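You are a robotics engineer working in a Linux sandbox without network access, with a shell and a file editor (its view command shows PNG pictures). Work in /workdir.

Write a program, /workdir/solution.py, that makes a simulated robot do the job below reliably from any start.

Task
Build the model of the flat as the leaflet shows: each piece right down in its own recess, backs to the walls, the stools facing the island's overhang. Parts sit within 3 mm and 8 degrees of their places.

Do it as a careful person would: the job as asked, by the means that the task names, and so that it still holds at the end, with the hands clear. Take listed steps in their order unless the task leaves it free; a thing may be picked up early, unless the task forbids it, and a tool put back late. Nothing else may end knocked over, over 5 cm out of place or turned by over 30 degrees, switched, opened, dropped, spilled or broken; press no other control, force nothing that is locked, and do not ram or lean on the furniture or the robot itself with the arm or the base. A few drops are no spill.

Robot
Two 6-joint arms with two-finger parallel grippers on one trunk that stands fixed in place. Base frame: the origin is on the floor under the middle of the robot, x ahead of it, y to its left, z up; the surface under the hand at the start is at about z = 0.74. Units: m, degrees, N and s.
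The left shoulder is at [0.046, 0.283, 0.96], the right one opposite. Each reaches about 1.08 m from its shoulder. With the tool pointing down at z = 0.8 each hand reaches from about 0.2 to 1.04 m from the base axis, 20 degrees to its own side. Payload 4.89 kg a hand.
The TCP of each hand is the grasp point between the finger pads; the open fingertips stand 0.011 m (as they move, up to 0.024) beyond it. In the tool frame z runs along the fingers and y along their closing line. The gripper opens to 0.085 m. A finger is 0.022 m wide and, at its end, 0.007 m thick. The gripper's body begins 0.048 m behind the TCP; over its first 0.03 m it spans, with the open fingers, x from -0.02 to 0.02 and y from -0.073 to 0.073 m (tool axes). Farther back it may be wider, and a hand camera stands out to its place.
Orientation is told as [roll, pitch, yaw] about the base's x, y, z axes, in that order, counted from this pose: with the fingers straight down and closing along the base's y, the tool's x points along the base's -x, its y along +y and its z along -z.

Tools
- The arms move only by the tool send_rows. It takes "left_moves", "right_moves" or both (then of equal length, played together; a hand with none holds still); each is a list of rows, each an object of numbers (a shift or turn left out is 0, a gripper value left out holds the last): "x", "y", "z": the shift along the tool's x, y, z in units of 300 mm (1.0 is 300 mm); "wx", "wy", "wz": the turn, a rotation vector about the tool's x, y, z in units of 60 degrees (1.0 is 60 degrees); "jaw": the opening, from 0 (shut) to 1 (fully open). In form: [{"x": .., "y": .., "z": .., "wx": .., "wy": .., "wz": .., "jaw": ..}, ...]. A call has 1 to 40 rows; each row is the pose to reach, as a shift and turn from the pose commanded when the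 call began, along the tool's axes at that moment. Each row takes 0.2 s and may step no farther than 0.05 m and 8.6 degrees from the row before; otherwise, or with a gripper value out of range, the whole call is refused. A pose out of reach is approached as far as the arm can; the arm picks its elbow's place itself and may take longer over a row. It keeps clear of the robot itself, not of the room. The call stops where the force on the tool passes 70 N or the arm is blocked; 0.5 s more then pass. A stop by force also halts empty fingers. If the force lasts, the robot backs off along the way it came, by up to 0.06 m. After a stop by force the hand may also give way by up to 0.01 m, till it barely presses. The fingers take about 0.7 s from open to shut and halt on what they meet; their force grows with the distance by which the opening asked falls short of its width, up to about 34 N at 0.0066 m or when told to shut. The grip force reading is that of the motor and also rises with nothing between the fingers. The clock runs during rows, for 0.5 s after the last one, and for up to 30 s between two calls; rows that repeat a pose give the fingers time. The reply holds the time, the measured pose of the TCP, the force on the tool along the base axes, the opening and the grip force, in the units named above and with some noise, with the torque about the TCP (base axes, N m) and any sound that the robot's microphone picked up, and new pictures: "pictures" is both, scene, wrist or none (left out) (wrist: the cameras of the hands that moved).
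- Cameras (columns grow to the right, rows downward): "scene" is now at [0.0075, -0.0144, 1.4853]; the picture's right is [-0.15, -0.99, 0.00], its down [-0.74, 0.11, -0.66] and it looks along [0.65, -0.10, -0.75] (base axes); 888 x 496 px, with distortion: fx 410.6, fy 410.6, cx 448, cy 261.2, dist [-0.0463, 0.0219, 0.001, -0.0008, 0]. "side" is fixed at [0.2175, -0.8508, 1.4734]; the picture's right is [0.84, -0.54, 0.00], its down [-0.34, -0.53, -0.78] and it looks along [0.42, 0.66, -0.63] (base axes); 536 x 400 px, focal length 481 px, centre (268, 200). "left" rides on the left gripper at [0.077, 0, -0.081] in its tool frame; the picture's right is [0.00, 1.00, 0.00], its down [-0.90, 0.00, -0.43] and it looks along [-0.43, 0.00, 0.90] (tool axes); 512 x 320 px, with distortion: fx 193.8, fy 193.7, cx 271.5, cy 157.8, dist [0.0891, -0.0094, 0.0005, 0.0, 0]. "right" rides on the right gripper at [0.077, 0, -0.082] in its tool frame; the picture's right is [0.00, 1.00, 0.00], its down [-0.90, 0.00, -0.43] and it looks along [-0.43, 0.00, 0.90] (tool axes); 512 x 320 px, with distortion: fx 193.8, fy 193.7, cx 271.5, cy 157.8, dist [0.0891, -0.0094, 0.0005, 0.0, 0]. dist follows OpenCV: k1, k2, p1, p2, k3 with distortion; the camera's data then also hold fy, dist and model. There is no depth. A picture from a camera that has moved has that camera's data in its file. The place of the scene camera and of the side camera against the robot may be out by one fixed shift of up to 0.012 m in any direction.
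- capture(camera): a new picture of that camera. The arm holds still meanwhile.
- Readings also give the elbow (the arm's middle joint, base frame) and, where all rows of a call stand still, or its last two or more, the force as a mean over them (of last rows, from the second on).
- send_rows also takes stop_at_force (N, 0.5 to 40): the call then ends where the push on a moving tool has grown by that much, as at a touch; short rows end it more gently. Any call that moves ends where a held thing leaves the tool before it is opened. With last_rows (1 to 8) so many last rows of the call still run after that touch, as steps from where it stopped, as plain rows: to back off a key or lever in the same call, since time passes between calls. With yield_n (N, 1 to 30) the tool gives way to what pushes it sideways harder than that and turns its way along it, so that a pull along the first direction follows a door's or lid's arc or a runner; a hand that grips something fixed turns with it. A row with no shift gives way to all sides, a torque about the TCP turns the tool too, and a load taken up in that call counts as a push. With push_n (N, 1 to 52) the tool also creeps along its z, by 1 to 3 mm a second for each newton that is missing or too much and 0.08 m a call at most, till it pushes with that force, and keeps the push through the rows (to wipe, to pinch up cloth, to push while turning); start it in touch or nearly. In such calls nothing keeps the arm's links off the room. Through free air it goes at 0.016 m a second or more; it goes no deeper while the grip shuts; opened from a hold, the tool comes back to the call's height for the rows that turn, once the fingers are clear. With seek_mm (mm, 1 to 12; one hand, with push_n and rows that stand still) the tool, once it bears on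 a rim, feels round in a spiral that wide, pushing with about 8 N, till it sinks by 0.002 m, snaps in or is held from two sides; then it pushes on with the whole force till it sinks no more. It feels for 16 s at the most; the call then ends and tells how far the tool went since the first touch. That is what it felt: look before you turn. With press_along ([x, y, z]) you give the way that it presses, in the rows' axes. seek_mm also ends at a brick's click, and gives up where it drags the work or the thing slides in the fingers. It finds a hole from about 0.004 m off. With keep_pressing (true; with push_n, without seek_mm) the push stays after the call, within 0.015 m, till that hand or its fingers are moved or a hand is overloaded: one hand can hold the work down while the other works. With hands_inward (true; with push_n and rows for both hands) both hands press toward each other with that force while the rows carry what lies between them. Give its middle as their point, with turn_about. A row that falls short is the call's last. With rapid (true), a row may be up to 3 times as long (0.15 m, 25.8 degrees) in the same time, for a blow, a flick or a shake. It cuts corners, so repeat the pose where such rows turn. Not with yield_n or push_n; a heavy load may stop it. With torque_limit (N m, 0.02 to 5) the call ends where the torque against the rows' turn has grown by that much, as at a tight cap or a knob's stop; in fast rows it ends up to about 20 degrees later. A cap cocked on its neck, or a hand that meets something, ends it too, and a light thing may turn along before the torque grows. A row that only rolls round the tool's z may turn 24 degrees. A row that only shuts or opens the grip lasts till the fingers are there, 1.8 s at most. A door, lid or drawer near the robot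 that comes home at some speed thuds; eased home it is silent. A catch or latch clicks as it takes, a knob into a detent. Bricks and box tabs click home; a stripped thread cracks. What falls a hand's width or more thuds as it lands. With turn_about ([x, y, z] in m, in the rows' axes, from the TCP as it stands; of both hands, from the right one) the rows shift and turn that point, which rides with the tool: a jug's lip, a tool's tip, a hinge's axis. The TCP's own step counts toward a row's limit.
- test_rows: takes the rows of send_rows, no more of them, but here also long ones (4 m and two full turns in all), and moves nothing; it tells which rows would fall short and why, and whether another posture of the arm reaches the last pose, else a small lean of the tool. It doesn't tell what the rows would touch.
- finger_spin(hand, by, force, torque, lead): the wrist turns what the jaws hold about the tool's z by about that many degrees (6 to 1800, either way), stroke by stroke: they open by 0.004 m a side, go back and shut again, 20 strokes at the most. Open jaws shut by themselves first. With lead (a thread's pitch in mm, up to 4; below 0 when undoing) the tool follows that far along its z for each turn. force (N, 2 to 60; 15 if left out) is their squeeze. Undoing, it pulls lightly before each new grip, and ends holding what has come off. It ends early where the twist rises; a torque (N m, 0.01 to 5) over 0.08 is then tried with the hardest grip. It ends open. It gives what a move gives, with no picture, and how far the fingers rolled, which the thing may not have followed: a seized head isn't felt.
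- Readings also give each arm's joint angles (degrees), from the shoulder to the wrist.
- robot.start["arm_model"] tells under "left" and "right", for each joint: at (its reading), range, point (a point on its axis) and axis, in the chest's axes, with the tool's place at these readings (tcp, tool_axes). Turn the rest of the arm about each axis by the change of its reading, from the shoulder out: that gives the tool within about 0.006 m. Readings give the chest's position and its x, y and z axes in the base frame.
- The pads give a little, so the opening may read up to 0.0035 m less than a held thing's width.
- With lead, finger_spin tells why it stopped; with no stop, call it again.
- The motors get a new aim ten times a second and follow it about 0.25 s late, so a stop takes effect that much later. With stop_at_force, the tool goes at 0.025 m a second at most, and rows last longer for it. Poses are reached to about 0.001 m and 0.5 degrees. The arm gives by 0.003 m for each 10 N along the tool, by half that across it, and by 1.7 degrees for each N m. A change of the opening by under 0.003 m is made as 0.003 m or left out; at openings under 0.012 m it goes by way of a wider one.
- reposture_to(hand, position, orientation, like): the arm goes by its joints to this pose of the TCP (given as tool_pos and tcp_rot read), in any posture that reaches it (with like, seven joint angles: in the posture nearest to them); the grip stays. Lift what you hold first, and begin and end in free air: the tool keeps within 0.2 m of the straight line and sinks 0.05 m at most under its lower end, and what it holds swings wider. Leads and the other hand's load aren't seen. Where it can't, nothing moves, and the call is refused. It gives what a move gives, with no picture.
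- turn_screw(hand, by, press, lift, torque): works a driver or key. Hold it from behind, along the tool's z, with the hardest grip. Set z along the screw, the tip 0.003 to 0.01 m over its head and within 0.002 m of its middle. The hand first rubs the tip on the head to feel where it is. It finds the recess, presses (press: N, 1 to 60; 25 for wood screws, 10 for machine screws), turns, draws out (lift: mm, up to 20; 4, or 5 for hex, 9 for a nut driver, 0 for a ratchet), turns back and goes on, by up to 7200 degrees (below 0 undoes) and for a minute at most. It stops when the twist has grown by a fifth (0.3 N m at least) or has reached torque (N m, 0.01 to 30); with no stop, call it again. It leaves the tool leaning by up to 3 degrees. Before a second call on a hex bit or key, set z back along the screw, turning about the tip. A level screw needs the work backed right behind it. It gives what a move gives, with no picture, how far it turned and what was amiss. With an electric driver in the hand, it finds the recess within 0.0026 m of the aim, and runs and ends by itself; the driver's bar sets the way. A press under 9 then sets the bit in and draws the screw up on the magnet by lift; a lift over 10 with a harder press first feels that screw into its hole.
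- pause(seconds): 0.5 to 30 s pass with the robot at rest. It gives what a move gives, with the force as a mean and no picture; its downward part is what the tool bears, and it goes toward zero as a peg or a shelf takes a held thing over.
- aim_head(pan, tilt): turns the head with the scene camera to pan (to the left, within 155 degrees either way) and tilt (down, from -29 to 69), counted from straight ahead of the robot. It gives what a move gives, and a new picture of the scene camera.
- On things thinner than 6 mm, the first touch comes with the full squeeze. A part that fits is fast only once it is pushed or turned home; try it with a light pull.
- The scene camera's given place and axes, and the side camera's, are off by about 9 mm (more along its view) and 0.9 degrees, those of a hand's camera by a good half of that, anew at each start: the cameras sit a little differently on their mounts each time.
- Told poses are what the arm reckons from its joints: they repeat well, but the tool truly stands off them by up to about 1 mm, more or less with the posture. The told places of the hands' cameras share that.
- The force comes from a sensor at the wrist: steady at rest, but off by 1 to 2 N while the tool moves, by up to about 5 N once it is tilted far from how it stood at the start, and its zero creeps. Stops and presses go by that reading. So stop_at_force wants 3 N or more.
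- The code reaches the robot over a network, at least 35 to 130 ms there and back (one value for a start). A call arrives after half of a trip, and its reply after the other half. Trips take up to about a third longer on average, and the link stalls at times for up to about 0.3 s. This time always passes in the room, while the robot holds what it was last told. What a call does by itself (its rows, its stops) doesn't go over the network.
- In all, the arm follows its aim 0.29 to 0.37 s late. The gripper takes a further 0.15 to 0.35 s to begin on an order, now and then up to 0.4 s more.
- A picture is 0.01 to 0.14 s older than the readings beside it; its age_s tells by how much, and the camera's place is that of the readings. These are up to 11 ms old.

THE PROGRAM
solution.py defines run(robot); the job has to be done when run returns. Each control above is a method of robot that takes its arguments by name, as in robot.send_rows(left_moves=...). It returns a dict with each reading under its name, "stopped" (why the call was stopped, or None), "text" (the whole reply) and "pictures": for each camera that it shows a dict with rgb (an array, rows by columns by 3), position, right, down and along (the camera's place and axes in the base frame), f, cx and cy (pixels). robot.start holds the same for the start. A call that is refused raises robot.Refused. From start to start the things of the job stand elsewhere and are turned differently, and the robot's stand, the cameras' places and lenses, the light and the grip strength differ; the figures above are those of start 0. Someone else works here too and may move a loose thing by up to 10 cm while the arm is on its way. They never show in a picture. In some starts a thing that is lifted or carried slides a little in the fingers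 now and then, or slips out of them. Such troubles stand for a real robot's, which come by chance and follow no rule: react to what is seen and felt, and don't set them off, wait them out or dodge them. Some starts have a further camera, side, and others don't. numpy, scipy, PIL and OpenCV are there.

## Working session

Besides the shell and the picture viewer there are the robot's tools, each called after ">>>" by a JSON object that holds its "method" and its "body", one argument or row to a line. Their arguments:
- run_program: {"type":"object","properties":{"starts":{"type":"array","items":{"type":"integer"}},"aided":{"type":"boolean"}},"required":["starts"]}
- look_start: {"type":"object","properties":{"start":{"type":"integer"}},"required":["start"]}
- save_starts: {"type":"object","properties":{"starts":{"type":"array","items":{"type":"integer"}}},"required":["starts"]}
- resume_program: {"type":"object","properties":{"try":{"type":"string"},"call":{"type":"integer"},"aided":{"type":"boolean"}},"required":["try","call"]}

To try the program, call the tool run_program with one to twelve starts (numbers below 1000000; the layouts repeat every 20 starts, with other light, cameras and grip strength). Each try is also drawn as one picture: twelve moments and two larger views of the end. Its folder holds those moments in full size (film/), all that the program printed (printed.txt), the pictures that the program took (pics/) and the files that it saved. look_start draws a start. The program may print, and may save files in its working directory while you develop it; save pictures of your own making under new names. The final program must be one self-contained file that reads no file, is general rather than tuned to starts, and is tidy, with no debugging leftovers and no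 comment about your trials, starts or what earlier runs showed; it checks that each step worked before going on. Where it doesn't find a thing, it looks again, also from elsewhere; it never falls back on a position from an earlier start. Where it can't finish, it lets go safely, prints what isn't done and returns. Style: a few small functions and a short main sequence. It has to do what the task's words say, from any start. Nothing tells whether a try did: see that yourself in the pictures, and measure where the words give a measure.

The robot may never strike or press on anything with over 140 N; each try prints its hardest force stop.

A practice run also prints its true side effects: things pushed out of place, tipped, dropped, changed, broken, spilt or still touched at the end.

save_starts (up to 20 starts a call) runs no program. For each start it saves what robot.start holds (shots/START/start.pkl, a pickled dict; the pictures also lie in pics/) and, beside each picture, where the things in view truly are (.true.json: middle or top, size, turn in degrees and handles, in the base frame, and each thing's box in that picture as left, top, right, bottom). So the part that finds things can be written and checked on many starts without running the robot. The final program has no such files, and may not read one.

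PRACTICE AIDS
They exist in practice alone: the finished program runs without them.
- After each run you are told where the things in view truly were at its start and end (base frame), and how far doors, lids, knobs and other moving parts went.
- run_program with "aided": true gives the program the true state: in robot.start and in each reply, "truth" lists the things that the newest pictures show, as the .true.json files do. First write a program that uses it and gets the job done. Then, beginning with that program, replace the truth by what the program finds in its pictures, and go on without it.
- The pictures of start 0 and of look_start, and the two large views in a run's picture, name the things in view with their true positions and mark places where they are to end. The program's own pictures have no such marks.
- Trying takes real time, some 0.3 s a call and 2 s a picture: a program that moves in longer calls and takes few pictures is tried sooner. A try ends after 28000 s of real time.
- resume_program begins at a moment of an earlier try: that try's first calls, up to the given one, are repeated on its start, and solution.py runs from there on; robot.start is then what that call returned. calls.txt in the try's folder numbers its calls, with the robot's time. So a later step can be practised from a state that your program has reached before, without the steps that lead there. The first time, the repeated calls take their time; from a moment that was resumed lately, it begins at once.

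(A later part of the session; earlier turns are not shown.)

View /workdir/view/e032.png

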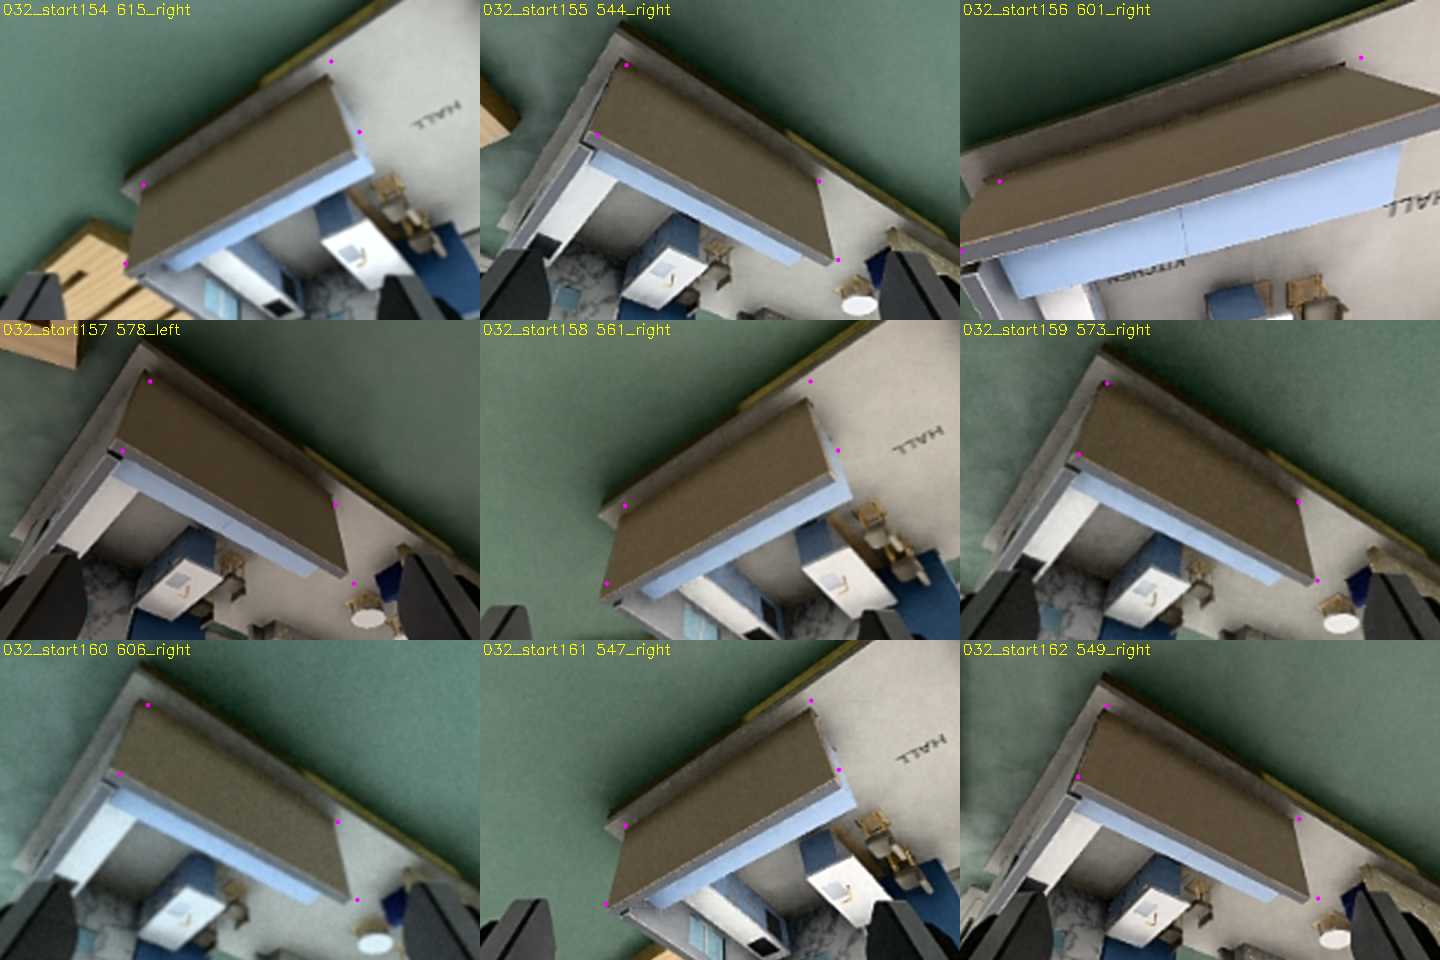

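>>> {"method": "run_program", "body": {
  "starts": [136,163,164,165,166,167,168,169,170]
}}

```text
start 136: the program ran to its end; ended at 3843 s after 1586 calls; force stops 0; side effects: none; picture: runs/033_start136/film.png
truly, at the start (base frame, m): model base middle [0.551, -0.093, 0.751], turned -93.0 degrees; model hob unit middle [0.349, -0.447, 0.761], turned 63.0 degrees; model fridge unit middle [0.709, -0.389, 0.772], turned -141.0 degrees; model island middle [0.301, -0.112, 0.768], turned -48.0 degrees; model stool middle [0.387, -0.069, 0.762], turned 62.0 degrees; model stool middle [0.391, 0.048, 0.762], turned -140.0 degrees; model tv unit middle [0.362, 0.312, 0.761], turned 172.0 degrees; model sofa middle [0.402, 0.416, 0.758], turned -88.0 degrees; large model table middle [0.343, 0.238, 0.752], turned -156.0 degrees; small model table middle [0.406, 0.207, 0.754], turned -61.0 degrees; model balcony wall middle [0.574, 0.284, 0.792], turned -96.0 degrees; model window wall middle [0.539, -0.465, 0.792], turned -89.0 degrees; panelled model wall middle [0.624, 0.279, 0.792], turned -96.0 degrees; blue model wall middle [0.474, 0.295, 0.792], turned -96.0 degrees; marble model wall middle [0.489, -0.465, 0.792], turned -89.0 degrees; cream model wall middle [0.524, 0.289, 0.792], turned -96.0 degrees
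truly, at the end (base frame, m): model base middle [0.551, -0.093, 0.751], turned -93.0 degrees; model hob unit middle [0.555, -0.281, 0.775], turned 177.0 degrees; model fridge unit middle [0.478, -0.214, 0.786], turned 87.0 degrees; model island middle [0.586, -0.193, 0.782], turned -3.0 degrees; model stool middle [0.565, -0.155, 0.776], turned -3.0 degrees; model stool middle [0.609, -0.158, 0.776], turned -3.0 degrees; model tv unit middle [0.625, -0.038, 0.775], turned -93.0 degrees; model sofa middle [0.495, 0.007, 0.772], turned 87.0 degrees; large model table middle [0.542, -0.02, 0.766], turned 87.0 degrees; small model table middle [0.543, 0.03, 0.768], turned 87.0 degrees; model balcony wall middle [0.563, 0.112, 0.794], turned -3.0 degrees; model window wall middle [0.539, -0.299, 0.794], turned -3.0 degrees; panelled model wall middle [0.644, 0.012, 0.794], turned 87.0 degrees; blue model wall middle [0.633, -0.172, 0.794], turned -93.0 degrees; marble model wall middle [0.628, -0.26, 0.794], turned 86.0 degrees; cream model wall middle [0.472, 0.032, 0.794], turned 87.0 degrees
Setback with the small table: it is no longer where it was.
Setback with the small table: it does not go into its recess.
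Setback with the panelled wall: it slipped out of the fingers.
Setback with the panelled wall: the fingers did not shut on it.
Setback with the panelled wall: the fingers did not shut on it.
Setback with the balcony wall: the fingers did not shut on it.
Setback with the balcony wall: the fingers did not shut on it.
Setback with the balcony wall: the fingers did not shut on it.
Setback with the balcony wall: the fingers did not shut on it.
Setback with the balcony wall: the fingers did not shut on it.
Setback with the balcony wall: the fingers did not shut on it.
Setback with the balcony wall: the fingers did not shut on it.
All pieces sit in their recesses.

start 163: the program ran to its end; ended at 1227 s after 585 calls; force stops 0; side effects: none; picture: runs/033_start163/film.png
truly, at the start (base frame, m): model base middle [0.645, -0.306, 0.751], turned -91.0 degrees; model hob unit middle [0.555, -0.647, 0.761], turned -45.0 degrees; model fridge unit middle [0.516, -0.744, 0.772], turned 2.0 degrees; model island middle [0.501, -0.292, 0.768], turned -94.0 degrees; model stool middle [0.476, -0.156, 0.762], turned 86.0 degrees; model stool middle [0.441, -0.266, 0.762], turned 175.0 degrees; model tv unit middle [0.511, 0.112, 0.761], turned 1.0 degrees; model sofa middle [0.466, -0.022, 0.758], turned -112.0 degrees; large model table middle [0.544, 0.052, 0.752], turned 58.0 degrees; small model table middle [0.435, -0.112, 0.754], turned -30.0 degrees; model balcony wall middle [0.752, 0.078, 0.792], turned -123.0 degrees; model window wall middle [0.722, -0.667, 0.792], turned -91.0 degrees; panelled model wall middle [0.794, 0.051, 0.792], turned -123.0 degrees; blue model wall middle [0.667, 0.132, 0.792], turned -123.0 degrees; marble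 model wall middle [0.672, -0.666, 0.792], turned -91.0 degrees; cream model wall middle [0.709, 0.105, 0.792], turned -123.0 degrees
truly, at the end (base frame, m): model base middle [0.645, -0.306, 0.751], turned -91.0 degrees; model hob unit middle [0.657, -0.493, 0.775], turned 179.0 degrees; model fridge unit middle [0.577, -0.43, 0.786], turned 89.0 degrees; model island middle [0.684, -0.404, 0.782], turned -1.0 degrees; model stool middle [0.661, -0.368, 0.776], turned -1.0 degrees; model stool middle [0.705, -0.369, 0.776], turned -1.0 degrees; model tv unit middle [0.717, -0.247, 0.775], turned -91.0 degrees; model sofa middle [0.585, -0.208, 0.772], turned 89.0 degrees; large model table middle [0.633, -0.234, 0.766], turned 89.0 degrees; small model table middle [0.631, -0.184, 0.768], turned 0.0 degrees; model balcony wall middle [0.649, -0.1, 0.794], turned 179.0 degrees; model window wall middle [0.641, -0.512, 0.794], turned -1.0 degrees; panelled model wall middle [0.733, -0.197, 0.794], turned -91.0 degrees; blue model wall middle [0.729, -0.382, 0.794], turned 89.0 degrees; marble model wall middle [0.728, -0.469, 0.794], turned -91.0 degrees; cream model wall middle [0.562, -0.183, 0.794], turned -91.0 degrees
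All pieces sit in their recesses.

start 164: the program ran to its end; ended at 1195 s after 548 calls; force stops 0; side effects: none; picture: runs/033_start164/film.png
truly, at the start (base frame, m): model base middle [0.678, -0.245, 0.751], turned -89.0 degrees; model hob unit middle [0.462, -0.363, 0.761], turned -177.0 degrees; model fridge unit middle [0.501, -0.6, 0.772], turned -34.0 degrees; model island middle [0.477, -0.275, 0.768], turned -80.0 degrees; model stool middle [0.467, -0.155, 0.762], turned -114.0 degrees; model stool middle [0.489, -0.2, 0.762], turned 144.0 degrees; model tv unit middle [0.468, 0.044, 0.761], turned -84.0 degrees; model sofa middle [0.485, 0.222, 0.758], turned -82.0 degrees; large model table middle [0.523, -0.13, 0.752], turned -168.0 degrees; small model table middle [0.418, -0.054, 0.754], turned 107.0 degrees; model balcony wall middle [0.682, 0.141, 0.792], turned -77.0 degrees; model window wall middle [0.7, -0.636, 0.792], turned -90.0 degrees; panelled model wall middle [0.73, 0.152, 0.792], turned -77.0 degrees; blue model wall middle [0.584, 0.119, 0.792], turned -77.0 degrees; marble model wall middle [0.65, -0.636, 0.792], turned -90.0 degrees; cream model wall middle [0.633, 0.13, 0.792], turned -77.0 degrees
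truly, at the end (base frame, m): model base middle [0.678, -0.245, 0.751], turned -89.0 degrees; model hob unit middle [0.694, -0.432, 0.775], turned -180.0 degrees; model fridge unit middle [0.613, -0.371, 0.786], turned 91.0 degrees; model island middle [0.719, -0.342, 0.782], turned 1.0 degrees; model stool middle [0.696, -0.306, 0.776], turned 1.0 degrees; model stool middle [0.74, -0.306, 0.776], turned 1.0 degrees; model tv unit middle [0.748, -0.185, 0.775], turned -90.0 degrees; model sofa middle [0.615, -0.149, 0.772], turned 91.0 degrees; large model table middle [0.664, -0.173, 0.766], turned -89.0 degrees; small model table middle [0.661, -0.123, 0.768], turned -179.0 degrees; model balcony wall middle [0.676, -0.039, 0.794], turned -179.0 degrees; model window wall middle [0.679, -0.451, 0.794], turned 0.0 degrees; panelled model wall middle [0.763, -0.134, 0.794], turned -89.0 degrees; blue model wall middle [0.765, -0.319, 0.794], turned 90.0 degrees; marble model wall middle [0.766, -0.406, 0.794], turned -89.0 degrees; cream model wall middle [0.591, -0.125, 0.794], turned -90.0 degrees
All pieces sit in their recesses.

start 165: the program ran to its end; ended at 1600 s after 764 calls; force stops 1, the hardest at 70 N; side effects: none; picture: runs/033_start165/film.png
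truly, at the start (base frame, m): model base middle [0.624, -0.309, 0.751], turned -88.0 degrees; model hob unit middle [0.431, -0.435, 0.761], turned -37.0 degrees; model fridge unit middle [0.425, -0.644, 0.772], turned -54.0 degrees; model island middle [0.397, -0.315, 0.768], turned 119.0 degrees; model stool middle [0.475, -0.213, 0.762], turned 65.0 degrees; model stool middle [0.43, -0.137, 0.762], turned -11.0 degrees; model tv unit middle [0.452, 0.156, 0.761], turned 90.0 degrees; model sofa middle [0.463, 0.022, 0.758], turned 131.0 degrees; large model table middle [0.379, -0.028, 0.752], turned -60.0 degrees; small model table middle [0.466, -0.263, 0.754], turned 99.0 degrees; model balcony wall middle [0.686, 0.07, 0.792], turned -106.0 degrees; model window wall middle [0.581, -0.688, 0.792], turned -92.0 degrees; panelled model wall middle [0.734, 0.056, 0.792], turned -106.0 degrees; blue model wall middle [0.59, 0.097, 0.792], turned -106.0 degrees; marble model wall middle [0.531, -0.686, 0.792], turned -92.0 degrees; cream model wall middle [0.638, 0.083, 0.792], turned -106.0 degrees
truly, at the end (base frame, m): model base middle [0.625, -0.308, 0.751], turned -88.0 degrees; model hob unit middle [0.648, -0.495, 0.775], turned -177.0 degrees; model fridge unit middle [0.564, -0.437, 0.786], turned 92.0 degrees; model island middle [0.669, -0.404, 0.782], turned 3.0 degrees; model stool middle [0.645, -0.369, 0.776], turned 2.0 degrees; model stool middle [0.689, -0.367, 0.776], turned 2.0 degrees; model tv unit middle [0.692, -0.245, 0.775], turned -88.0 degrees; model sofa middle [0.558, -0.215, 0.772], turned 92.0 degrees; large model table middle [0.608, -0.237, 0.766], turned 2.0 degrees; small model table middle [0.604, -0.187, 0.768],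 turned -177.0 degrees; model balcony wall middle [0.616, -0.102, 0.794], turned -178.0 degrees; model window wall middle [0.633, -0.514, 0.794], turned 3.0 degrees; panelled model wall middle [0.706, -0.194, 0.794], turned -88.0 degrees; blue model wall middle [0.714, -0.379, 0.794], turned 92.0 degrees; marble model wall middle [0.718, -0.466, 0.794], turned -88.0 degrees; cream model wall middle [0.534, -0.191, 0.794], turned -88.0 degrees
Setback with the island: it is no longer where it was.
Setback with the tv unit: the right arm was stopped: stopped in row 7 (right hand): the force on the tool passed its limit at 70 N (the readings are from after the stop); the commanded pose is now the measured one.
Setback with the tv unit: the fingers did not shut on it.
Setback with the tv unit: the fingers did not shut on it.
Setback with the tv unit: the fingers did not shut on it.
All pieces sit in their recesses.

start 166: the program ran to its end; ended at 2144 s after 985 calls; force stops 0; side effects: none; picture: runs/033_start166/film.png
truly, at the start (base frame, m): model base middle [0.673, -0.099, 0.751], turned -87.0 degrees; model hob unit middle [0.489, -0.321, 0.761], turned -75.0 degrees; model fridge unit middle [0.523, -0.55, 0.772], turned 10.0 degrees; model island middle [0.49, -0.14, 0.768], turned -99.0 degrees; model stool middle [0.468, -0.038, 0.762], turned -88.0 degrees; model stool middle [0.495, 0.061, 0.762], turned -88.0 degrees; model tv unit middle [0.548, 0.342, 0.761], turned -147.0 degrees; model sofa middle [0.501, 0.158, 0.758], turned 111.0 degrees; large model table middle [0.448, 0.034, 0.752], turned 117.0 degrees; small model table middle [0.505, -0.217, 0.754], turned 155.0 degrees; model balcony wall middle [0.797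, 0.298, 0.792], turned -64.0 degrees; model window wall middle [0.705, -0.48, 0.792], turned -86.0 degrees; panelled model wall middle [0.842, 0.32, 0.792], turned -64.0 degrees; blue model wall middle [0.707, 0.254, 0.792], turned -64.0 degrees; marble model wall middle [0.655, -0.484, 0.792], turned -86.0 degrees; cream model wall middle [0.752, 0.276, 0.792], turned -64.0 degrees
truly, at the end (base frame, m): model base middle [0.673, -0.099, 0.751], turned -87.0 degrees; model hob unit middle [0.695, -0.285, 0.775], turned -177.0 degrees; model fridge unit middle [0.612, -0.228, 0.786], turned 93.0 degrees; model island middle [0.717, -0.194, 0.782], turned 3.0 degrees; model stool middle [0.693, -0.159, 0.776], turned 3.0 degrees; model stool middle [0.737, -0.158, 0.776], turned 3.0 degrees; model tv unit middle [0.74, -0.036, 0.775], turned -87.0 degrees; model sofa middle [0.606, -0.006, 0.772], turned 93.0 degrees; large model table middle [0.656, -0.027, 0.766], turned 93.0 degrees; small model table middle [0.652, 0.023, 0.768], turned 93.0 degrees; model balcony wall middle [0.663, 0.107, 0.794], turned 2.0 degrees; model window wall middle [0.682, -0.305, 0.794], turned 3.0 degrees; panelled model wall middle [0.754, 0.016, 0.794], turned -87.0 degrees; blue model wall middle [0.762, -0.17, 0.794], turned 93.0 degrees; marble model wall middle [0.766, -0.257, 0.794], turned -87.0 degrees; cream model wall middle [0.581, 0.018, 0.794], turned -87.0 degrees
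Setback with the island: it slipped out of the fingers.
Setback with the sofa: it slipped out of the fingers.
Setback with the panelled wall: it slipped out of the fingers.
Setback with the balcony wall: it does not go into its recess.
Setback with the cream wall: it slipped out of the fingers.
All pieces sit in their recesses.

start 167: the program ran to its end; ended at 1299 s after 604 calls; force stops 0; side effects: none; picture: runs/033_start167/film.png
truly, at the start (base frame, m): model base middle [0.531, -0.146, 0.751], turned -91.0 degrees; model hob unit middle [0.265, -0.138, 0.761], turned -79.0 degrees; model fridge unit middle [0.429, -0.554, 0.772], turned 67.0 degrees; model island middle [0.372, -0.163, 0.768], turned -87.0 degrees; model stool middle [0.373, -0.041, 0.762], turned -25.0 degrees; model stool middle [0.322, 0.022, 0.762], turned -136.0 degrees; model tv unit middle [0.399, 0.384, 0.761], turned 0.0 degrees; model sofa middle [0.261, 0.086, 0.758], turned -90.0 degrees; large model table middle [0.373, 0.181, 0.752], turned -93.0 degrees; small model table middle [0.374, -0.355, 0.754], turned 104.0 degrees; model balcony wall middle [0.611, 0.234, 0.792], turned -98.0 degrees; model window wall middle [0.603, -0.507, 0.792], turned -98.0 degrees; panelled model wall middle [0.66, 0.227, 0.792], turned -98.0 degrees; blue model wall middle [0.512, 0.247, 0.792], turned -98.0 degrees; marble model wall middle [0.553, -0.5, 0.792], turned -98.0 degrees; cream model wall middle [0.561, 0.24, 0.792], turned -98.0 degrees
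truly, at the end (base frame, m): model base middle [0.531, -0.146, 0.751], turned -91.0 degrees; model hob unit middle [0.543, -0.334, 0.775], turned 179.0 degrees; model fridge unit middle [0.464, -0.27, 0.786], turned 89.0 degrees; model island middle [0.57, -0.244, 0.782], turned -1.0 degrees; model stool middle [0.592, -0.208, 0.776], turned -1.0 degrees; model stool middle [0.548, -0.208, 0.776], turned -1.0 degrees; model tv unit middle [0.603, -0.087, 0.775], turned -91.0 degrees; model sofa middle [0.47, -0.049, 0.772], turned 89.0 degrees; large model table middle [0.519, -0.074, 0.766], turned -91.0 degrees; small model table middle [0.517, -0.024, 0.768], turned 179.0 degrees; model balcony wall middle [0.534, 0.06, 0.794], turned 179.0 degrees; model window wall middle [0.528, -0.352, 0.794], turned -1.0 degrees; panelled model wall middle [0.619, -0.037, 0.794], turned -91.0 degrees; blue model wall middle [0.616, -0.223, 0.794], turned -91.0 degrees; marble model wall middle [0.615, -0.309, 0.794], turned -91.0 degrees; cream model wall middle [0.447, -0.024, 0.794], turned -91.0 degrees
Setback with the sofa: it or its recess is not to be made out.
All pieces sit in their recesses.

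start 168: the program ran to its end; ended at 1179 s after 550 calls; force stops 0; side effects: none; picture: runs/033_start168/film.png
truly, at the start (base frame, m): model base middle [0.609, -0.247, 0.751], turned -90.0 degrees; model hob unit middle [0.457, -0.497, 0.761], turned -178.0 degrees; model fridge unit middle [0.469, -0.641, 0.772], turned -136.0 degrees; model island middle [0.435, -0.357, 0.768], turned -97.0 degrees; model stool middle [0.433, -0.208, 0.762], turned -84.0 degrees; model stool middle [0.459, -0.136, 0.762], turned -128.0 degrees; model tv unit middle [0.53, 0.209, 0.761], turned 97.0 degrees; model sofa middle [0.493, 0.085, 0.758], turned -22.0 degrees; large model table middle [0.413, -0.026, 0.752], turned -69.0 degrees; small model table middle [0.387, -0.238, 0.754], turned -105.0 degrees; model balcony wall middle [0.71, 0.139, 0.792], turned -85.0 degrees; model window wall middle [0.737, -0.612, 0.792], turned -112.0 degrees; panelled model wall middle [0.76, 0.144, 0.792], turned -85.0 degrees; blue model wall middle [0.611, 0.13, 0.792], turned -85.0 degrees; marble model wall middle [0.691, -0.593, 0.792], turned -112.0 degrees; cream model wall middle [0.661, 0.135, 0.792], turned -85.0 degrees
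truly, at the end (base frame, m): model base middle [0.609, -0.247, 0.751], turned -90.0 degrees; model hob unit middle [0.622, -0.434, 0.775], turned 180.0 degrees; model fridge unit middle [0.541, -0.372, 0.786], turned 90.0 degrees; model island middle [0.648, -0.345, 0.782], turned 0.0 degrees; model stool middle [0.626, -0.308, 0.776], turned 0.0 degrees; model stool middle [0.67, -0.309, 0.776], turned 0.0 degrees; model tv unit middle [0.68, -0.187, 0.775], turned -90.0 degrees; model sofa middle [0.547, -0.151, 0.772], turned 90.0 degrees; large model table middle [0.595, -0.175, 0.766], turned 0.0 degrees; small model table middle [0.594, -0.125, 0.768], turned 1.0 degrees; model balcony wall middle [0.61, -0.041, 0.794], turned 180.0 degrees; model window wall middle [0.607, -0.453, 0.794], turned -1.0 degrees; panelled model wall middle [0.696, -0.137, 0.794], turned -90.0 degrees; blue model wall middle [0.694, -0.322, 0.794], turned 90.0 degrees; marble model wall middle [0.694, -0.409, 0.794], turned -91.0 degrees; cream model wall middle [0.524, -0.126, 0.794], turned -91.0 degrees
All pieces sit in their recesses.

start 169: the program ran to its end; ended at 1184 s after 556 calls; force stops 0; side effects: none; picture: runs/033_start169/film.png
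truly, at the start (base frame, m): model base middle [0.549, -0.154, 0.751], turned -88.0 degrees; model hob unit middle [0.367, -0.585, 0.761], turned -73.0 degrees; model fridge unit middle [0.384, -0.452, 0.772], turned 20.0 degrees; model island middle [0.373, -0.097, 0.768], turned 60.0 degrees; model stool middle [0.397, -0.028, 0.762], turned -6.0 degrees; model stool middle [0.421, 0.119, 0.762], turned -146.0 degrees; model tv unit middle [0.479, 0.349, 0.761], turned -22.0 degrees; model sofa middle [0.35, 0.119, 0.758], turned 68.0 degrees; large model table middle [0.75, 0.122, 0.752], turned -111.0 degrees; small model table middle [0.392, -0.313, 0.754], turned 25.0 degrees; model balcony wall middle [0.58, 0.198, 0.792], turned -89.0 degrees; model window wall middle [0.617, -0.501, 0.792], turned -93.0 degrees; panelled model wall middle [0.63, 0.199, 0.792], turned -89.0 degrees; blue model wall middle [0.481, 0.195, 0.792], turned -89.0 degrees; marble model wall middle [0.567, -0.499, 0.792], turned -93.0 degrees; cream model wall middle [0.531, 0.197, 0.792], turned -89.0 degrees
truly, at the end (base frame, m): model base middle [0.549, -0.154, 0.751], turned -88.0 degrees; model hob unit middle [0.57, -0.341, 0.775], turned -178.0 degrees; model fridge unit middle [0.487, -0.282, 0.786], turned 92.0 degrees; model island middle [0.593, -0.25, 0.782], turned 2.0 degrees; model stool middle [0.613, -0.213, 0.776], turned 2.0 degrees; model stool middle [0.569, -0.215, 0.776], turned 2.0 degrees; model tv unit middle [0.617, -0.091, 0.775], turned -88.0 degrees; model sofa middle [0.483, -0.06, 0.772], turned 92.0 degrees; large model table middle [0.533, -0.082, 0.766], turned -178.0 degrees; small model table middle [0.529, -0.033, 0.768], turned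 92.0 degrees; model balcony wall middle [0.542, 0.053, 0.794], turned -178.0 degrees; model window wall middle [0.555, -0.36, 0.794], turned 2.0 degrees; panelled model wall middle [0.631, -0.039, 0.794], turned -88.0 degrees; blue model wall middle [0.637, -0.226, 0.794], turned -88.0 degrees; marble model wall middle [0.64, -0.312, 0.794], turned -89.0 degrees; cream model wall middle [0.459, -0.036, 0.794], turned -88.0 degrees
All pieces sit in their recesses.

start 170: the program ran to its end; ended at 1300 s after 613 calls; force stops 0; side effects: none; picture: runs/033_start170/film.png
truly, at the start (base frame, m): model base middle [0.667, -0.158, 0.751], turned -93.0 degrees; model hob unit middle [0.438, -0.401, 0.761], turned -80.0 degrees; model fridge unit middle [0.553, -0.575, 0.772], turned 77.0 degrees; model island middle [0.461, -0.164, 0.768], turned -143.0 degrees; model stool middle [0.522, -0.046, 0.762], turned -28.0 degrees; model stool middle [0.495, 0.043, 0.762], turned -146.0 degrees; model tv unit middle [0.598, 0.145, 0.761], turned -108.0 degrees; model sofa middle [0.485, 0.142, 0.758], turned 27.0 degrees; large model table middle [0.459, 0.215, 0.752], turned 91.0 degrees; small model table middle [0.499, -0.256, 0.754], turned 129.0 degrees; model balcony wall middle [0.777, 0.21, 0.792], turned -81.0 degrees; model window wall middle [0.697, -0.513, 0.792], turned -75.0 degrees; panelled model wall middle [0.827, 0.218, 0.792], turned -81.0 degrees; blue model wall middle [0.679, 0.194, 0.792], turned -81.0 degrees; marble model wall middle [0.649, -0.526, 0.792], turned -75.0 degrees; cream model wall middle [0.728, 0.202, 0.792], turned -81.0 degrees
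truly, at the end (base frame, m): model base middle [0.666, -0.158, 0.751], turned -93.0 degrees; model hob unit middle [0.67, -0.346, 0.775], turned 176.0 degrees; model fridge unit middle [0.593, -0.28, 0.786], turned 87.0 degrees; model island middle [0.701, -0.258, 0.782], turned -3.0 degrees; model stool middle [0.724, -0.223, 0.776], turned -3.0 degrees; model stool middle [0.68, -0.221, 0.776], turned -3.0 degrees; model tv unit middle [0.74, -0.103, 0.775], turned -93.0 degrees; model sofa middle [0.61, -0.059, 0.772], turned 87.0 degrees; large model table middle [0.657, -0.086, 0.766], turned 87.0 degrees; small model table middle [0.658, -0.036, 0.768], turned 177.0 degrees; model balcony wall middle [0.678, 0.047, 0.794], turned -3.0 degrees; model window wall middle [0.654, -0.364, 0.794], turned -3.0 degrees; panelled model wall middle [0.759, -0.053, 0.794], turned -94.0 degrees; blue model wall middle [0.747, -0.239, 0.794], turned -94.0 degrees; marble model wall middle [0.742, -0.326, 0.794], turned 86.0 degrees; cream model wall middle [0.588, -0.033, 0.794], turned -94.0 degrees
Setback with the sofa: it slipped out of the fingers.
All pieces sit in their recesses.
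```

```bash
cd /workdir; python dev/endcheck.py <<EOF
136 551 -93 751 -93;555 -281 775 177;478 -214 786 87;586 -193 782 -3;565 -155 776 -3;609 -158 776 -3;625 -38 775 -93;495 7 772 87;542 -20 766 87;543 30 768 87;563 112 794 -3;539 -299 794 -3;644 12 794 87;633 -172 794 -93;628 -260 794 86;472 32 794 87
163 645 -306 751 -91;657 -493 775 179;577 -430 786 89;684 -404 782 -1;661 -368 776 -1;705 -369 776 -1;717 -247 775 -91;585 -208 772 89;633 -234 766 89;631 -184 768 0;649 -100 794 179;641 -512 794 -1;733 -197 794 -91;729 -382 794 89;728 -469 794 -91;562 -183 794 -91
164 678 -245 751 -89;694 -432 775 -180;613 -371 786 91;719 -342 782 1;696 -306 776 1;740 -306 776 1;748 -185 775 -90;615 -149 772 91;664 -173 766 -89;661 -123 768 -179;676 -39 794 -179;679 -451 794 0;763 -134 794 -89;765 -319 794 90;766 -406 794 -89;591 -125 794 -90
165 625 -308 751 -88;648 -495 775 -177;564 -437 786 92;669 -404 782 3;645 -369 776 2;689 -367 776 2;692 -245 775 -88;558 -215 772 92;608 -237 766 2;604 -187 768 -177;616 -102 794 -178;633 -514 794 3;706 -194 794 -88;714 -379 794 92;718 -466 794 -88;534 -191 794 -88
166 673 -99 751 -87;695 -285 775 -177;612 -228 786 93;717 -194 782 3;693 -159 776 3;737 -158 776 3;740 -36 775 -87;606 -6 772 93;656 -27 766 93;652 23 768 93;663 107 794 2;682 -305 794 3;754 16 794 -87;762 -170 794 93;766 -257 794 -87;581 18 794 -87
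167 531 -146 751 -91;543 -334 775 179;464 -270 786 89;570 -244 782 -1;592 -208 776 -1;548 -208 776 -1;603 -87 775 -91;470 -49 772 89;519 -74 766 -91;517 -24 768 179;534 60 794 179;528 -352 794 -1;619 -37 794 -91;616 -223 794 -91;615 -309 794 -91;447 -24 794 -91
168 609 -247 751 -90;622 -434 775 180;541 -372 786 90;648 -345 782 0;626 -308 776 0;670 -309 776 0;680 -187 775 -90;547 -151 772 90;595 -175 766 0;594 -125 768 1;610 -41 794 180;607 -453 794 -1;696 -137 794 -90;694 -322 794 90;694 -409 794 -91;524 -126 794 -91
169 549 -154 751 -88;570 -341 775 -178;487 -282 786 92;593 -250 782 2;613 -213 776 2;569 -215 776 2;617 -91 775 -88;483 -60 772 92;533 -82 766 -178;529 -33 768 92;542 53 794 -178;555 -360 794 2;631 -39 794 -88;637 -226 794 -88;640 -312 794 -89;459 -36 794 -88
170 666 -158 751 -93;670 -346 775 176;593 -280 786 87;701 -258 782 -3;724 -223 776 -3;680 -221 776 -3;740 -103 775 -93;610 -59 772 87;657 -86 766 87;658 -36 768 177;678 47 794 -3;654 -364 794 -3;759 -53 794 -94;747 -239 794 -94;742 -326 794 86;588 -33 794 -94
EOF
python dev/ends.py view/e033.png <<EOF
033_start136 551 -93 -93
033_start163 645 -306 -91
033_start164 678 -245 -89
033_start165 625 -308 -88
033_start166 673 -99 -87
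033_start167 531 -146 -91
033_start168 609 -247 -90
033_start169 549 -154 -88
033_start170 666 -158 -93
EOF
grep -n -i "passed its limit\|70 N" runs/033_start165/calls.txt | head; head -5 runs/033_start165/calls.txt; cat dev/sheet.py; cat dev/pick.py
```

```text
136 worst xy 1.1 mm (blue) z 0 mm yaw 1 deg
163 worst xy 0.9 mm (tv) z 0 mm yaw 1 deg
164 worst xy 1.1 mm (island) z 0 mm yaw 1 deg
165 worst xy 1.1 mm (island) z 0 mm yaw 1 deg
166 worst xy 1.7 mm (island) z 0 mm yaw 1 deg
167 worst xy 1.4 mm (fridge) z 0 mm yaw 0 deg
168 worst xy 1.2 mm (stool) z 0 mm yaw 1 deg
169 worst xy 1.2 mm (panelled) z 0 mm yaw 1 deg
170 worst xy 1.1 mm (cream) z 0 mm yaw 1 deg
1 1.1 s send_rows
2 2.6 s send_rows
3 3.6 s send_rows
4 5.1 s send_rows
5 6.2 s aim_head
import sys, glob, os, cv2, numpy as np
run, a, b, out = sys.argv[1], int(sys.argv[2]), int(sys.argv[3]), sys.argv[4]
cols = int(sys.argv[5]) if len(sys.argv) > 5 else 6
fs = [f for f in sorted(glob.glob(f'/workdir/runs/{run}/pics/*.png'), key=lambda f: int(os.path.basename(f).split('_')[0])) if a <= int(os.path.basename(f).split('_')[0]) <= b]
w = 1536 // cols; h = w * 5 // 8; ims = []
for f in fs:
    im = cv2.resize(cv2.imread(f), (w, h), interpolation=cv2.INTER_AREA); cv2.putText(im, os.path.basename(f)[:-4], (2, 12), 0, 0.45, (0, 255, 255), 1); ims.append(im)
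ims += [np.zeros((h, w, 3), np.uint8)] * (-len(ims) % cols)
cv2.imwrite(out, np.vstack([np.hstack(ims[i:i + cols]) for i in range(0, len(ims), cols)])); print(len(fs))
import sys, glob, os, cv2, numpy as np
run, out, ims = sys.argv[1], sys.argv[2], []
for k in sys.argv[3:]:
    f = glob.glob(f'/workdir/runs/{run}/pics/{int(k):03d}_*.png')[0]; im = cv2.imread(f); cv2.putText(im, os.path.basename(f)[:-4], (2, 12), 0, 0.45, (0, 255, 255), 1); ims.append(im)
ims += [np.zeros_like(ims[0])] * (-len(ims) % 3)
cv2.imwrite(out, np.vstack([np.hstack(ims[i:i + 3]) for i in range(0, len(ims), 3)]))
```

View /workdir/view/e033.png

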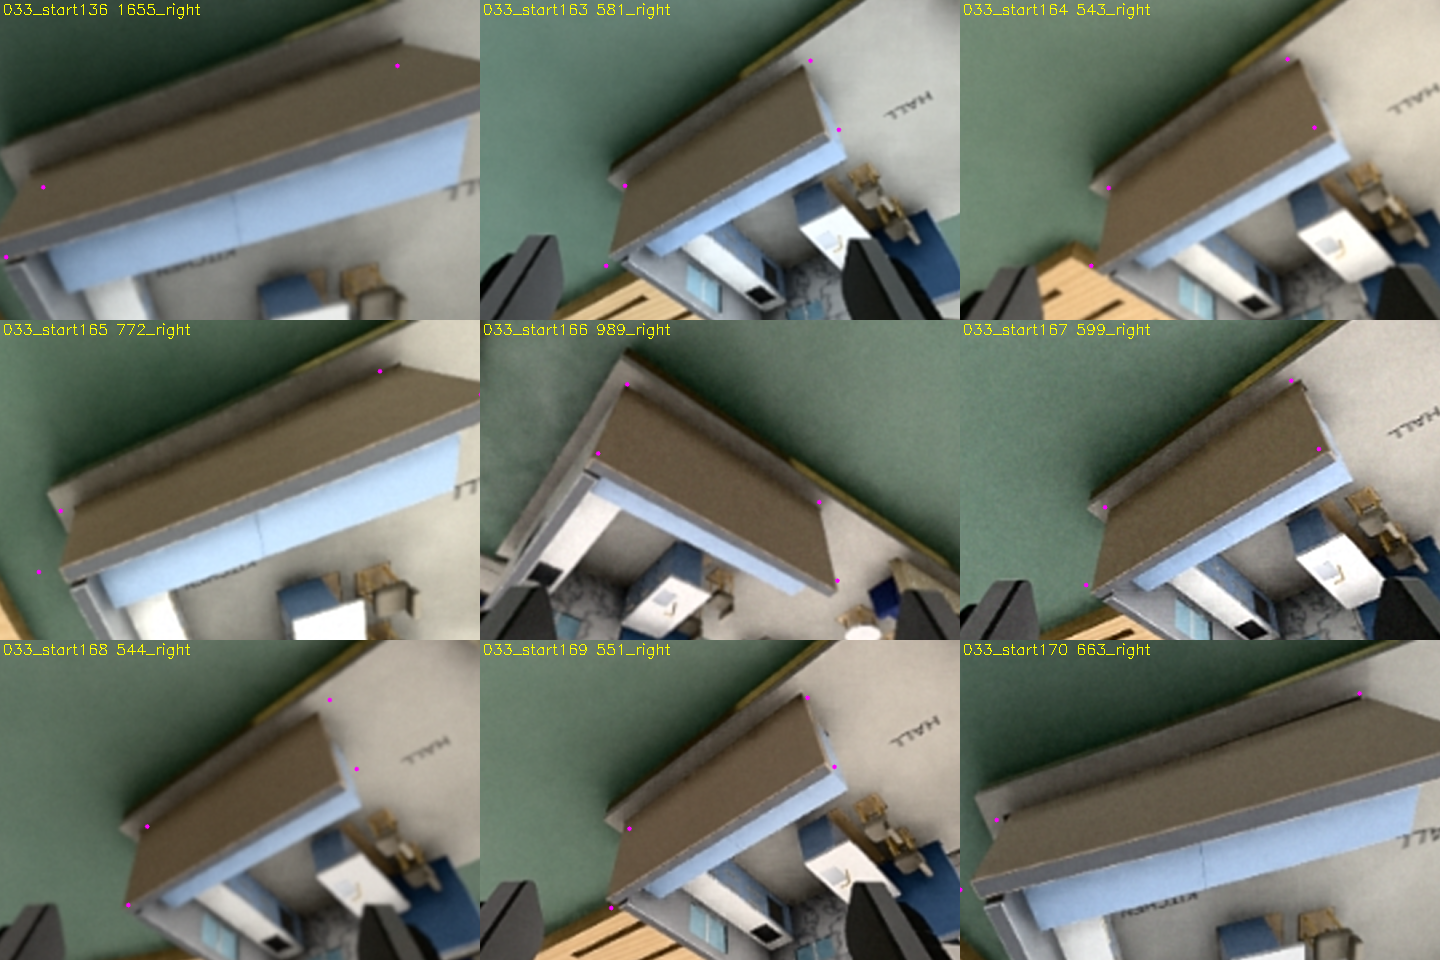

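```bash
cd /workdir; cat src/d_arm.py
```

```text
# ---------------------------------------------------------------- the arms

FLIP = np.array([-1.0, 1, -1])
LENS = frame(-77, 0, 81, 0, -25.5, 0)
WRIST = np.array([0, 0, 242.0])
HIGH = 885.0


class Arm:
    """One arm. Its pose is that of the hand's frame, which is the base frame's own when the fingers point down."""

    def __init__(self, robot, side):
        self.robot, self.side, self.sign = robot, side, 1 if side == "left" else -1
        self.shoulder = 1000 * np.add(robot.start["chest position"], robot.start["arm_model"][side]["point"][0])
        self.mount, self.camera, self.bias = None, None, np.zeros(3)
        self.piece, self.held, self.shut_at, self.sag, self.parked = None, None, None, 0.0, False
        self.read(robot.start)

    def read(self, reply):
        self.pose = frame(*1000 * np.array(reply[self.side + "_tool_pos"]) + self.bias, *reply[self.side + "_tcp_rot"])
        self.width = 1000 * reply[self.side + "_gripper_width"]

    def send(self, poses, width=None, **options):
        """One call of the robot. Tells whether it was stopped, and raises Trouble if the held piece is gone."""
        steps = inv(self.pose) @ np.array(poses)
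        values = np.c_[FLIP * steps[:, :3, 3] / 300, FLIP * Rotation.from_matrix(steps[:, :3, :3]).as_rotvec(degrees=True) / 60]
        jaw = {} if width is None else {"jaw": float(np.clip(width / 85, 0, 1))}
        rows = [dict(zip(("x", "y", "z", "wx", "wy", "wz"), row), **jaw) for row in values.tolist()]
        try:
            reply = self.robot.send_rows(**{self.side + "_moves": rows}, **options)
        except self.robot.Refused as refusal:
            raise Trouble(f"a move of the {self.side} arm was refused: {refusal}")
        self.read(reply)
        if self.piece and ("left the tool" in (reply["stopped"] or "") or self.width < self.shut_at - 4):
            self.let_fall()
            self.grip(self.shut_at + 12)
            raise Trouble("it slipped out of the fingers")
        return reply["stopped"]

    def let_fall(self):
        self.piece.pose, self.piece = self.pose @ self.held, None

    def posture(self, poses):
        """The first joint's angle, the last one's, how far the arm is stretched, and the height of the wrist."""
        wrist = carry(poses, WRIST) - self.shoulder
        pan = np.arctan2(wrist[..., 1], wrist[..., 0]) + self.sign * np.arcsin(np.minimum(1, 133.3 / norm(wrist[..., :2], axis=-1)))
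        link = unit(np.cross(np.stack([-np.sin(pan), np.cos(pan), 0 * pan], -1), poses[..., :3, 2]))
        twist = np.arctan2(-(link * poses[..., :3, 1]).sum(-1), (link * poses[..., :3, 0]).sum(-1))
        x, y, z = np.moveaxis(wrist - 100 * link, -1, 0)
        return np.degrees(pan), np.degrees(twist), np.hypot(x * np.cos(pan) + y * np.sin(pan), z), z + self.shoulder[2]

    def stretch(self, points):
        return self.posture(frame(points[..., 0], points[..., 1], HIGH))[2]

    def overreach(self, poses):
        """By how much the poses lie outside what the arm reaches with ease."""
        pan, twist, stretch, height = self.posture(poses)
        x, y, _ = np.moveaxis(carry(poses, WRIST), -1, 0)
        near_body = np.maximum(225 + 0.55 * np.maximum(0, -self.sign * y) - x, 205 - np.hypot(x - self.shoulder[0], y - self.shoulder[1]))
        return np.maximum.reduce([0 * pan, np.abs(twist) - 166, stretch - 802, 170 - stretch, 875 - height, near_body, tilt(poses) - 75])

    def reaches(self, poses, height=HIGH + 20):
        """Tells whether the arm reaches the poses, and reaches them raised to the height, too."""
        return self.overreach(poses) + self.overreach(at_height(poses, np.maximum(poses[..., 2, 3], height))) == 0

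    def unwound(self, pose):
        """The pose's coordinates, with the yaw counted so that the last joint stays in range between any two of them."""
        pan, twist = self.posture(pose)[:2]
        values = coords(pose)
        values[5] = pan + twist + wrap(values[5] - pan - twist)
        return values

    def path(self, start, end, stride=45):
        a, b = self.unwound(start), self.unwound(end)
        count = int(np.ceil(max(norm((b - a)[:3]) / stride, norm((b - a)[3:]) / 8, 0.5)))
        return list(frame(*np.linspace(a, b, count + 1)[1:].T))

    def move(self, target, width=None, stride=45, hold=1, **options):
        self.follow(self.path(self.pose, target, stride) + [target] * hold, width, **options)

    def follow(self, poses, width=None, **options):
        """Goes through the poses, in calls that each turn the hand by less than half a turn."""
        while len(poses):
            count = np.argmax(np.r_[np.trace(inv(self.pose) @ poses[:40], axis1=1, axis2=2) < 0.1, True])
            stopped = self.send(poses[:count], width, **options)
            if stopped:
                raise Trouble(f"the {self.side} arm was stopped: {stopped}")
            miss, poses = coords(inv(poses[count - 1]) @ self.pose), poses[count:]
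            if norm(miss[:3]) > 12 or norm(miss[3:]) > 5:
                raise Trouble(f"the {self.side} arm fell short")

    def rise(self, by, stride=15):
        self.move(frame(z=by) @ self.pose, stride=stride, hold=0)

    def back_off(self, by):
        self.move(self.pose @ frame(z=by), stride=15, hold=0)

    def grip(self, width):
        self.send([self.pose], width)

    def look(self):
        view = View(self.robot.capture(camera=self.side)["pictures"][self.side], np.eye(4) if self.mount is None else self.mount)
        if self.mount is not None:
            self.pose = view.told @ inv(self.camera)
        view.hand, view.covers = self.pose, [(Shape(hand_parts(self.width), 50), self.pose)]
        return view

    def align(self, views):
        """Splits the gap between the hand's readings and its camera's told places into a part that turns with the hand and a fixed one."""
        rows = np.vstack([np.c_[view.hand[:3, :3], np.eye(3)] for view in views] + [0.2 * np.eye(6)[3:]])
        gaps = np.concatenate([(view.told - view.hand)[:3, 3] for view in views] + [np.zeros(3)])
        self.camera = np.eye(4)
        self.camera[:3, 3], bias = np.split(np.linalg.lstsq(rows, gaps, rcond=None)[0], 2)
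        self.camera[:3, :3] = Rotation.from_matrix([(inv(view.hand) @ view.told)[:3, :3] for view in views]).mean().as_matrix()
        self.bias = self.bias + bias
        self.pose = frame(*bias) @ self.pose


def aimed_at(point, yaw, pitch, distance):
    """The hand pose whose camera looks at the point."""
    return frame(*point, 0, pitch, yaw) @ frame(*-(LENS @ frame(z=-distance))[:3, 3])


class Ground:
    """A map of how high the bodies on the table stand, each widened by a margin."""
    CORNER, CELL = np.array([0, -1300]), 2

    def __init__(self, bodies, margin):
        height = np.full((700, 1300), TABLE_Z, np.float32)
        for shape, pose in bodies:
            corners = self.cells(carry(pose, shape.corners))
            cells = grid(*(range(low, high + 1) for low, high in zip(corners.min(0), corners.max(0))))
            starts, ends = (carry(inv(pose), np.insert(self.CORNER + self.CELL * (cells + 0.5), 2, z, 1)) for z in (1200, 700))
            np.maximum.at(height, tuple(cells.T), 1200 - 500 * shape.entries(starts, ends, 0.5).min(1))
        brush = cv2.getStructuringElement(cv2.MORPH_ELLIPSE, [1 + 2 * round(abs(margin) / self.CELL)] * 2)
        self.height = cv2.dilate(height, brush) if margin > 0 else cv2.erode(height, brush)

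    def cells(self, points):
        return np.clip(((points[..., :2] - self.CORNER) / self.CELL).astype(int), 0, [699, 1299])

    def gap(self, poses, points):
        """For each pose, the least height of the points over the ground."""
        def gaps(poses):
            at = carry(poses, np.float32(points))
            return (at[..., 2] - self.height[tuple(np.moveaxis(self.cells(at), -1, 0))]).min(-1)

        return in_parts(gaps, np.float32(poses).reshape(-1, 4, 4), 100).reshape(poses.shape[:-2])


def plan_route(arm, target, ground, rim, width):
    """The poses of a way to above the target. A load keeps only the height by which it may sag and, where that is cheap, stays over bare table."""
    hand = hand_cloud(width)
    load = carry(arm.held, cloud([(arm.piece.shape.low, arm.piece.shape.high)], 12)) if arm.piece else hand[:1]
    margin, pace = (arm.sag, 10 if is_wall(arm.piece.kind) else 20) if arm.piece else (25, 45)
    points, ends = np.vstack([hand, load]), np.linspace(arm.unwound(arm.pose), arm.unwound(target), 4)

    def trace(knots, shares, points):
        way = np.maximum(0, 1 - np.abs(shares[:, None] - np.arange(4))) @ knots
        needed = way[..., 2] + margin - ground.gap(frame(*np.moveaxis(way, -1, 0)), points)
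        way[..., 2] = needed if arm.piece else np.maximum(needed, np.maximum(way[..., 2], HIGH))
        return way, frame(*np.moveaxis(way, -1, 0))

    def cost(knots):
        way, poses = trace(knots, np.linspace(0, 3, 46), points[::5])
        length = norm(np.diff(way, axis=1), axis=2)
        at = carry(poses, load.mean(0))
        risk = (at[..., 2] - TABLE_Z) / 15 + np.clip(40 - inside(rim, at), 0, 80) / 8 if arm.piece else 0 * at[..., 2]
        return (length * (1 + risk[:, 1:])).sum(1) + 200 * arm.overreach(poses).sum(1)

    knots = ends
    for scale in (1, 0.5, 0.2, 0.1):
        trials = knots + RANDOM.normal(size=(60, 4, 6)) * scale * np.linspace(0, 1, 60)[:, None, None] * np.outer([0, 1, 1, 0], np.r_[220, 220, 0, 0, 0, 0.7 * abs(ends[3, 5] - ends[0, 5])])
        trials[..., 5] = np.clip(trials[..., 5], *sorted(ends[[0, 3], 5]))
        knots = trials[cost(trials).argmin()]
    way, poses = trace(knots, np.linspace(0, 3, 400), points)
    steps = np.abs(np.diff(way, axis=0))
    sweep = norm(np.diff(carry(poses, load[::7])[..., :2], axis=0), axis=2).max(1)
    rows = np.r_[0, np.cumsum(np.maximum.reduce([sweep / pace, norm(steps[:, :2], axis=1) / 42, norm(steps[:, 3:], axis=1) / 7.5]))]
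    marks = np.r_[0, np.flatnonzero(np.diff(rows.astype(int))), 399]
    way[marks, 2] = [way[before:after + 1, 2].max() for before, after in zip(np.r_[0, marks[:-1]], np.r_[marks[1:], 399])]
    stations = [arm.pose, *frame(*way[marks].T)]
    return [pose for a, b in zip(stations, stations[1:]) for pose in arm.path(a, b, 25 if arm.piece else 48)]


def inside(rim, points):
    """How far the points lie inside the table's rim."""
    sides = ConvexHull(rim[:, :2]).equations
    return -(points[..., :2] @ sides[:, :2].T + sides[:, 2]).max(-1)
```

```bash
cd /workdir; grep -n -v "s send_rows$\|s capture$" runs/033_start165/calls.txt | head -20; cat runs/033_start165/printed.txt; ls runs/033_start165/film; python dev/sheet.py 033_start165 215 400 view/s165.png 8
```

```text
5:5 6.2 s aim_head
Setback with the island: it is no longer where it was.
Setback with the tv unit: the right arm was stopped: stopped in row 7 (right hand): the force on the tool passed its limit at 70 N (the readings are from after the stop); the commanded pose is now the measured one.
Setback with the tv unit: the fingers did not shut on it.
Setback with the tv unit: the fingers did not shut on it.
Setback with the tv unit: the fingers did not shut on it.
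All pieces sit in their recesses.
00_0s.png
01_54s.png
02_88s.png
03_160s.png
04_260s.png
05_368s.png
06_575s.png
07_760s.png
08_943s.png
09_1166s.png
10_1364s.png
11_1600s.png
65
```

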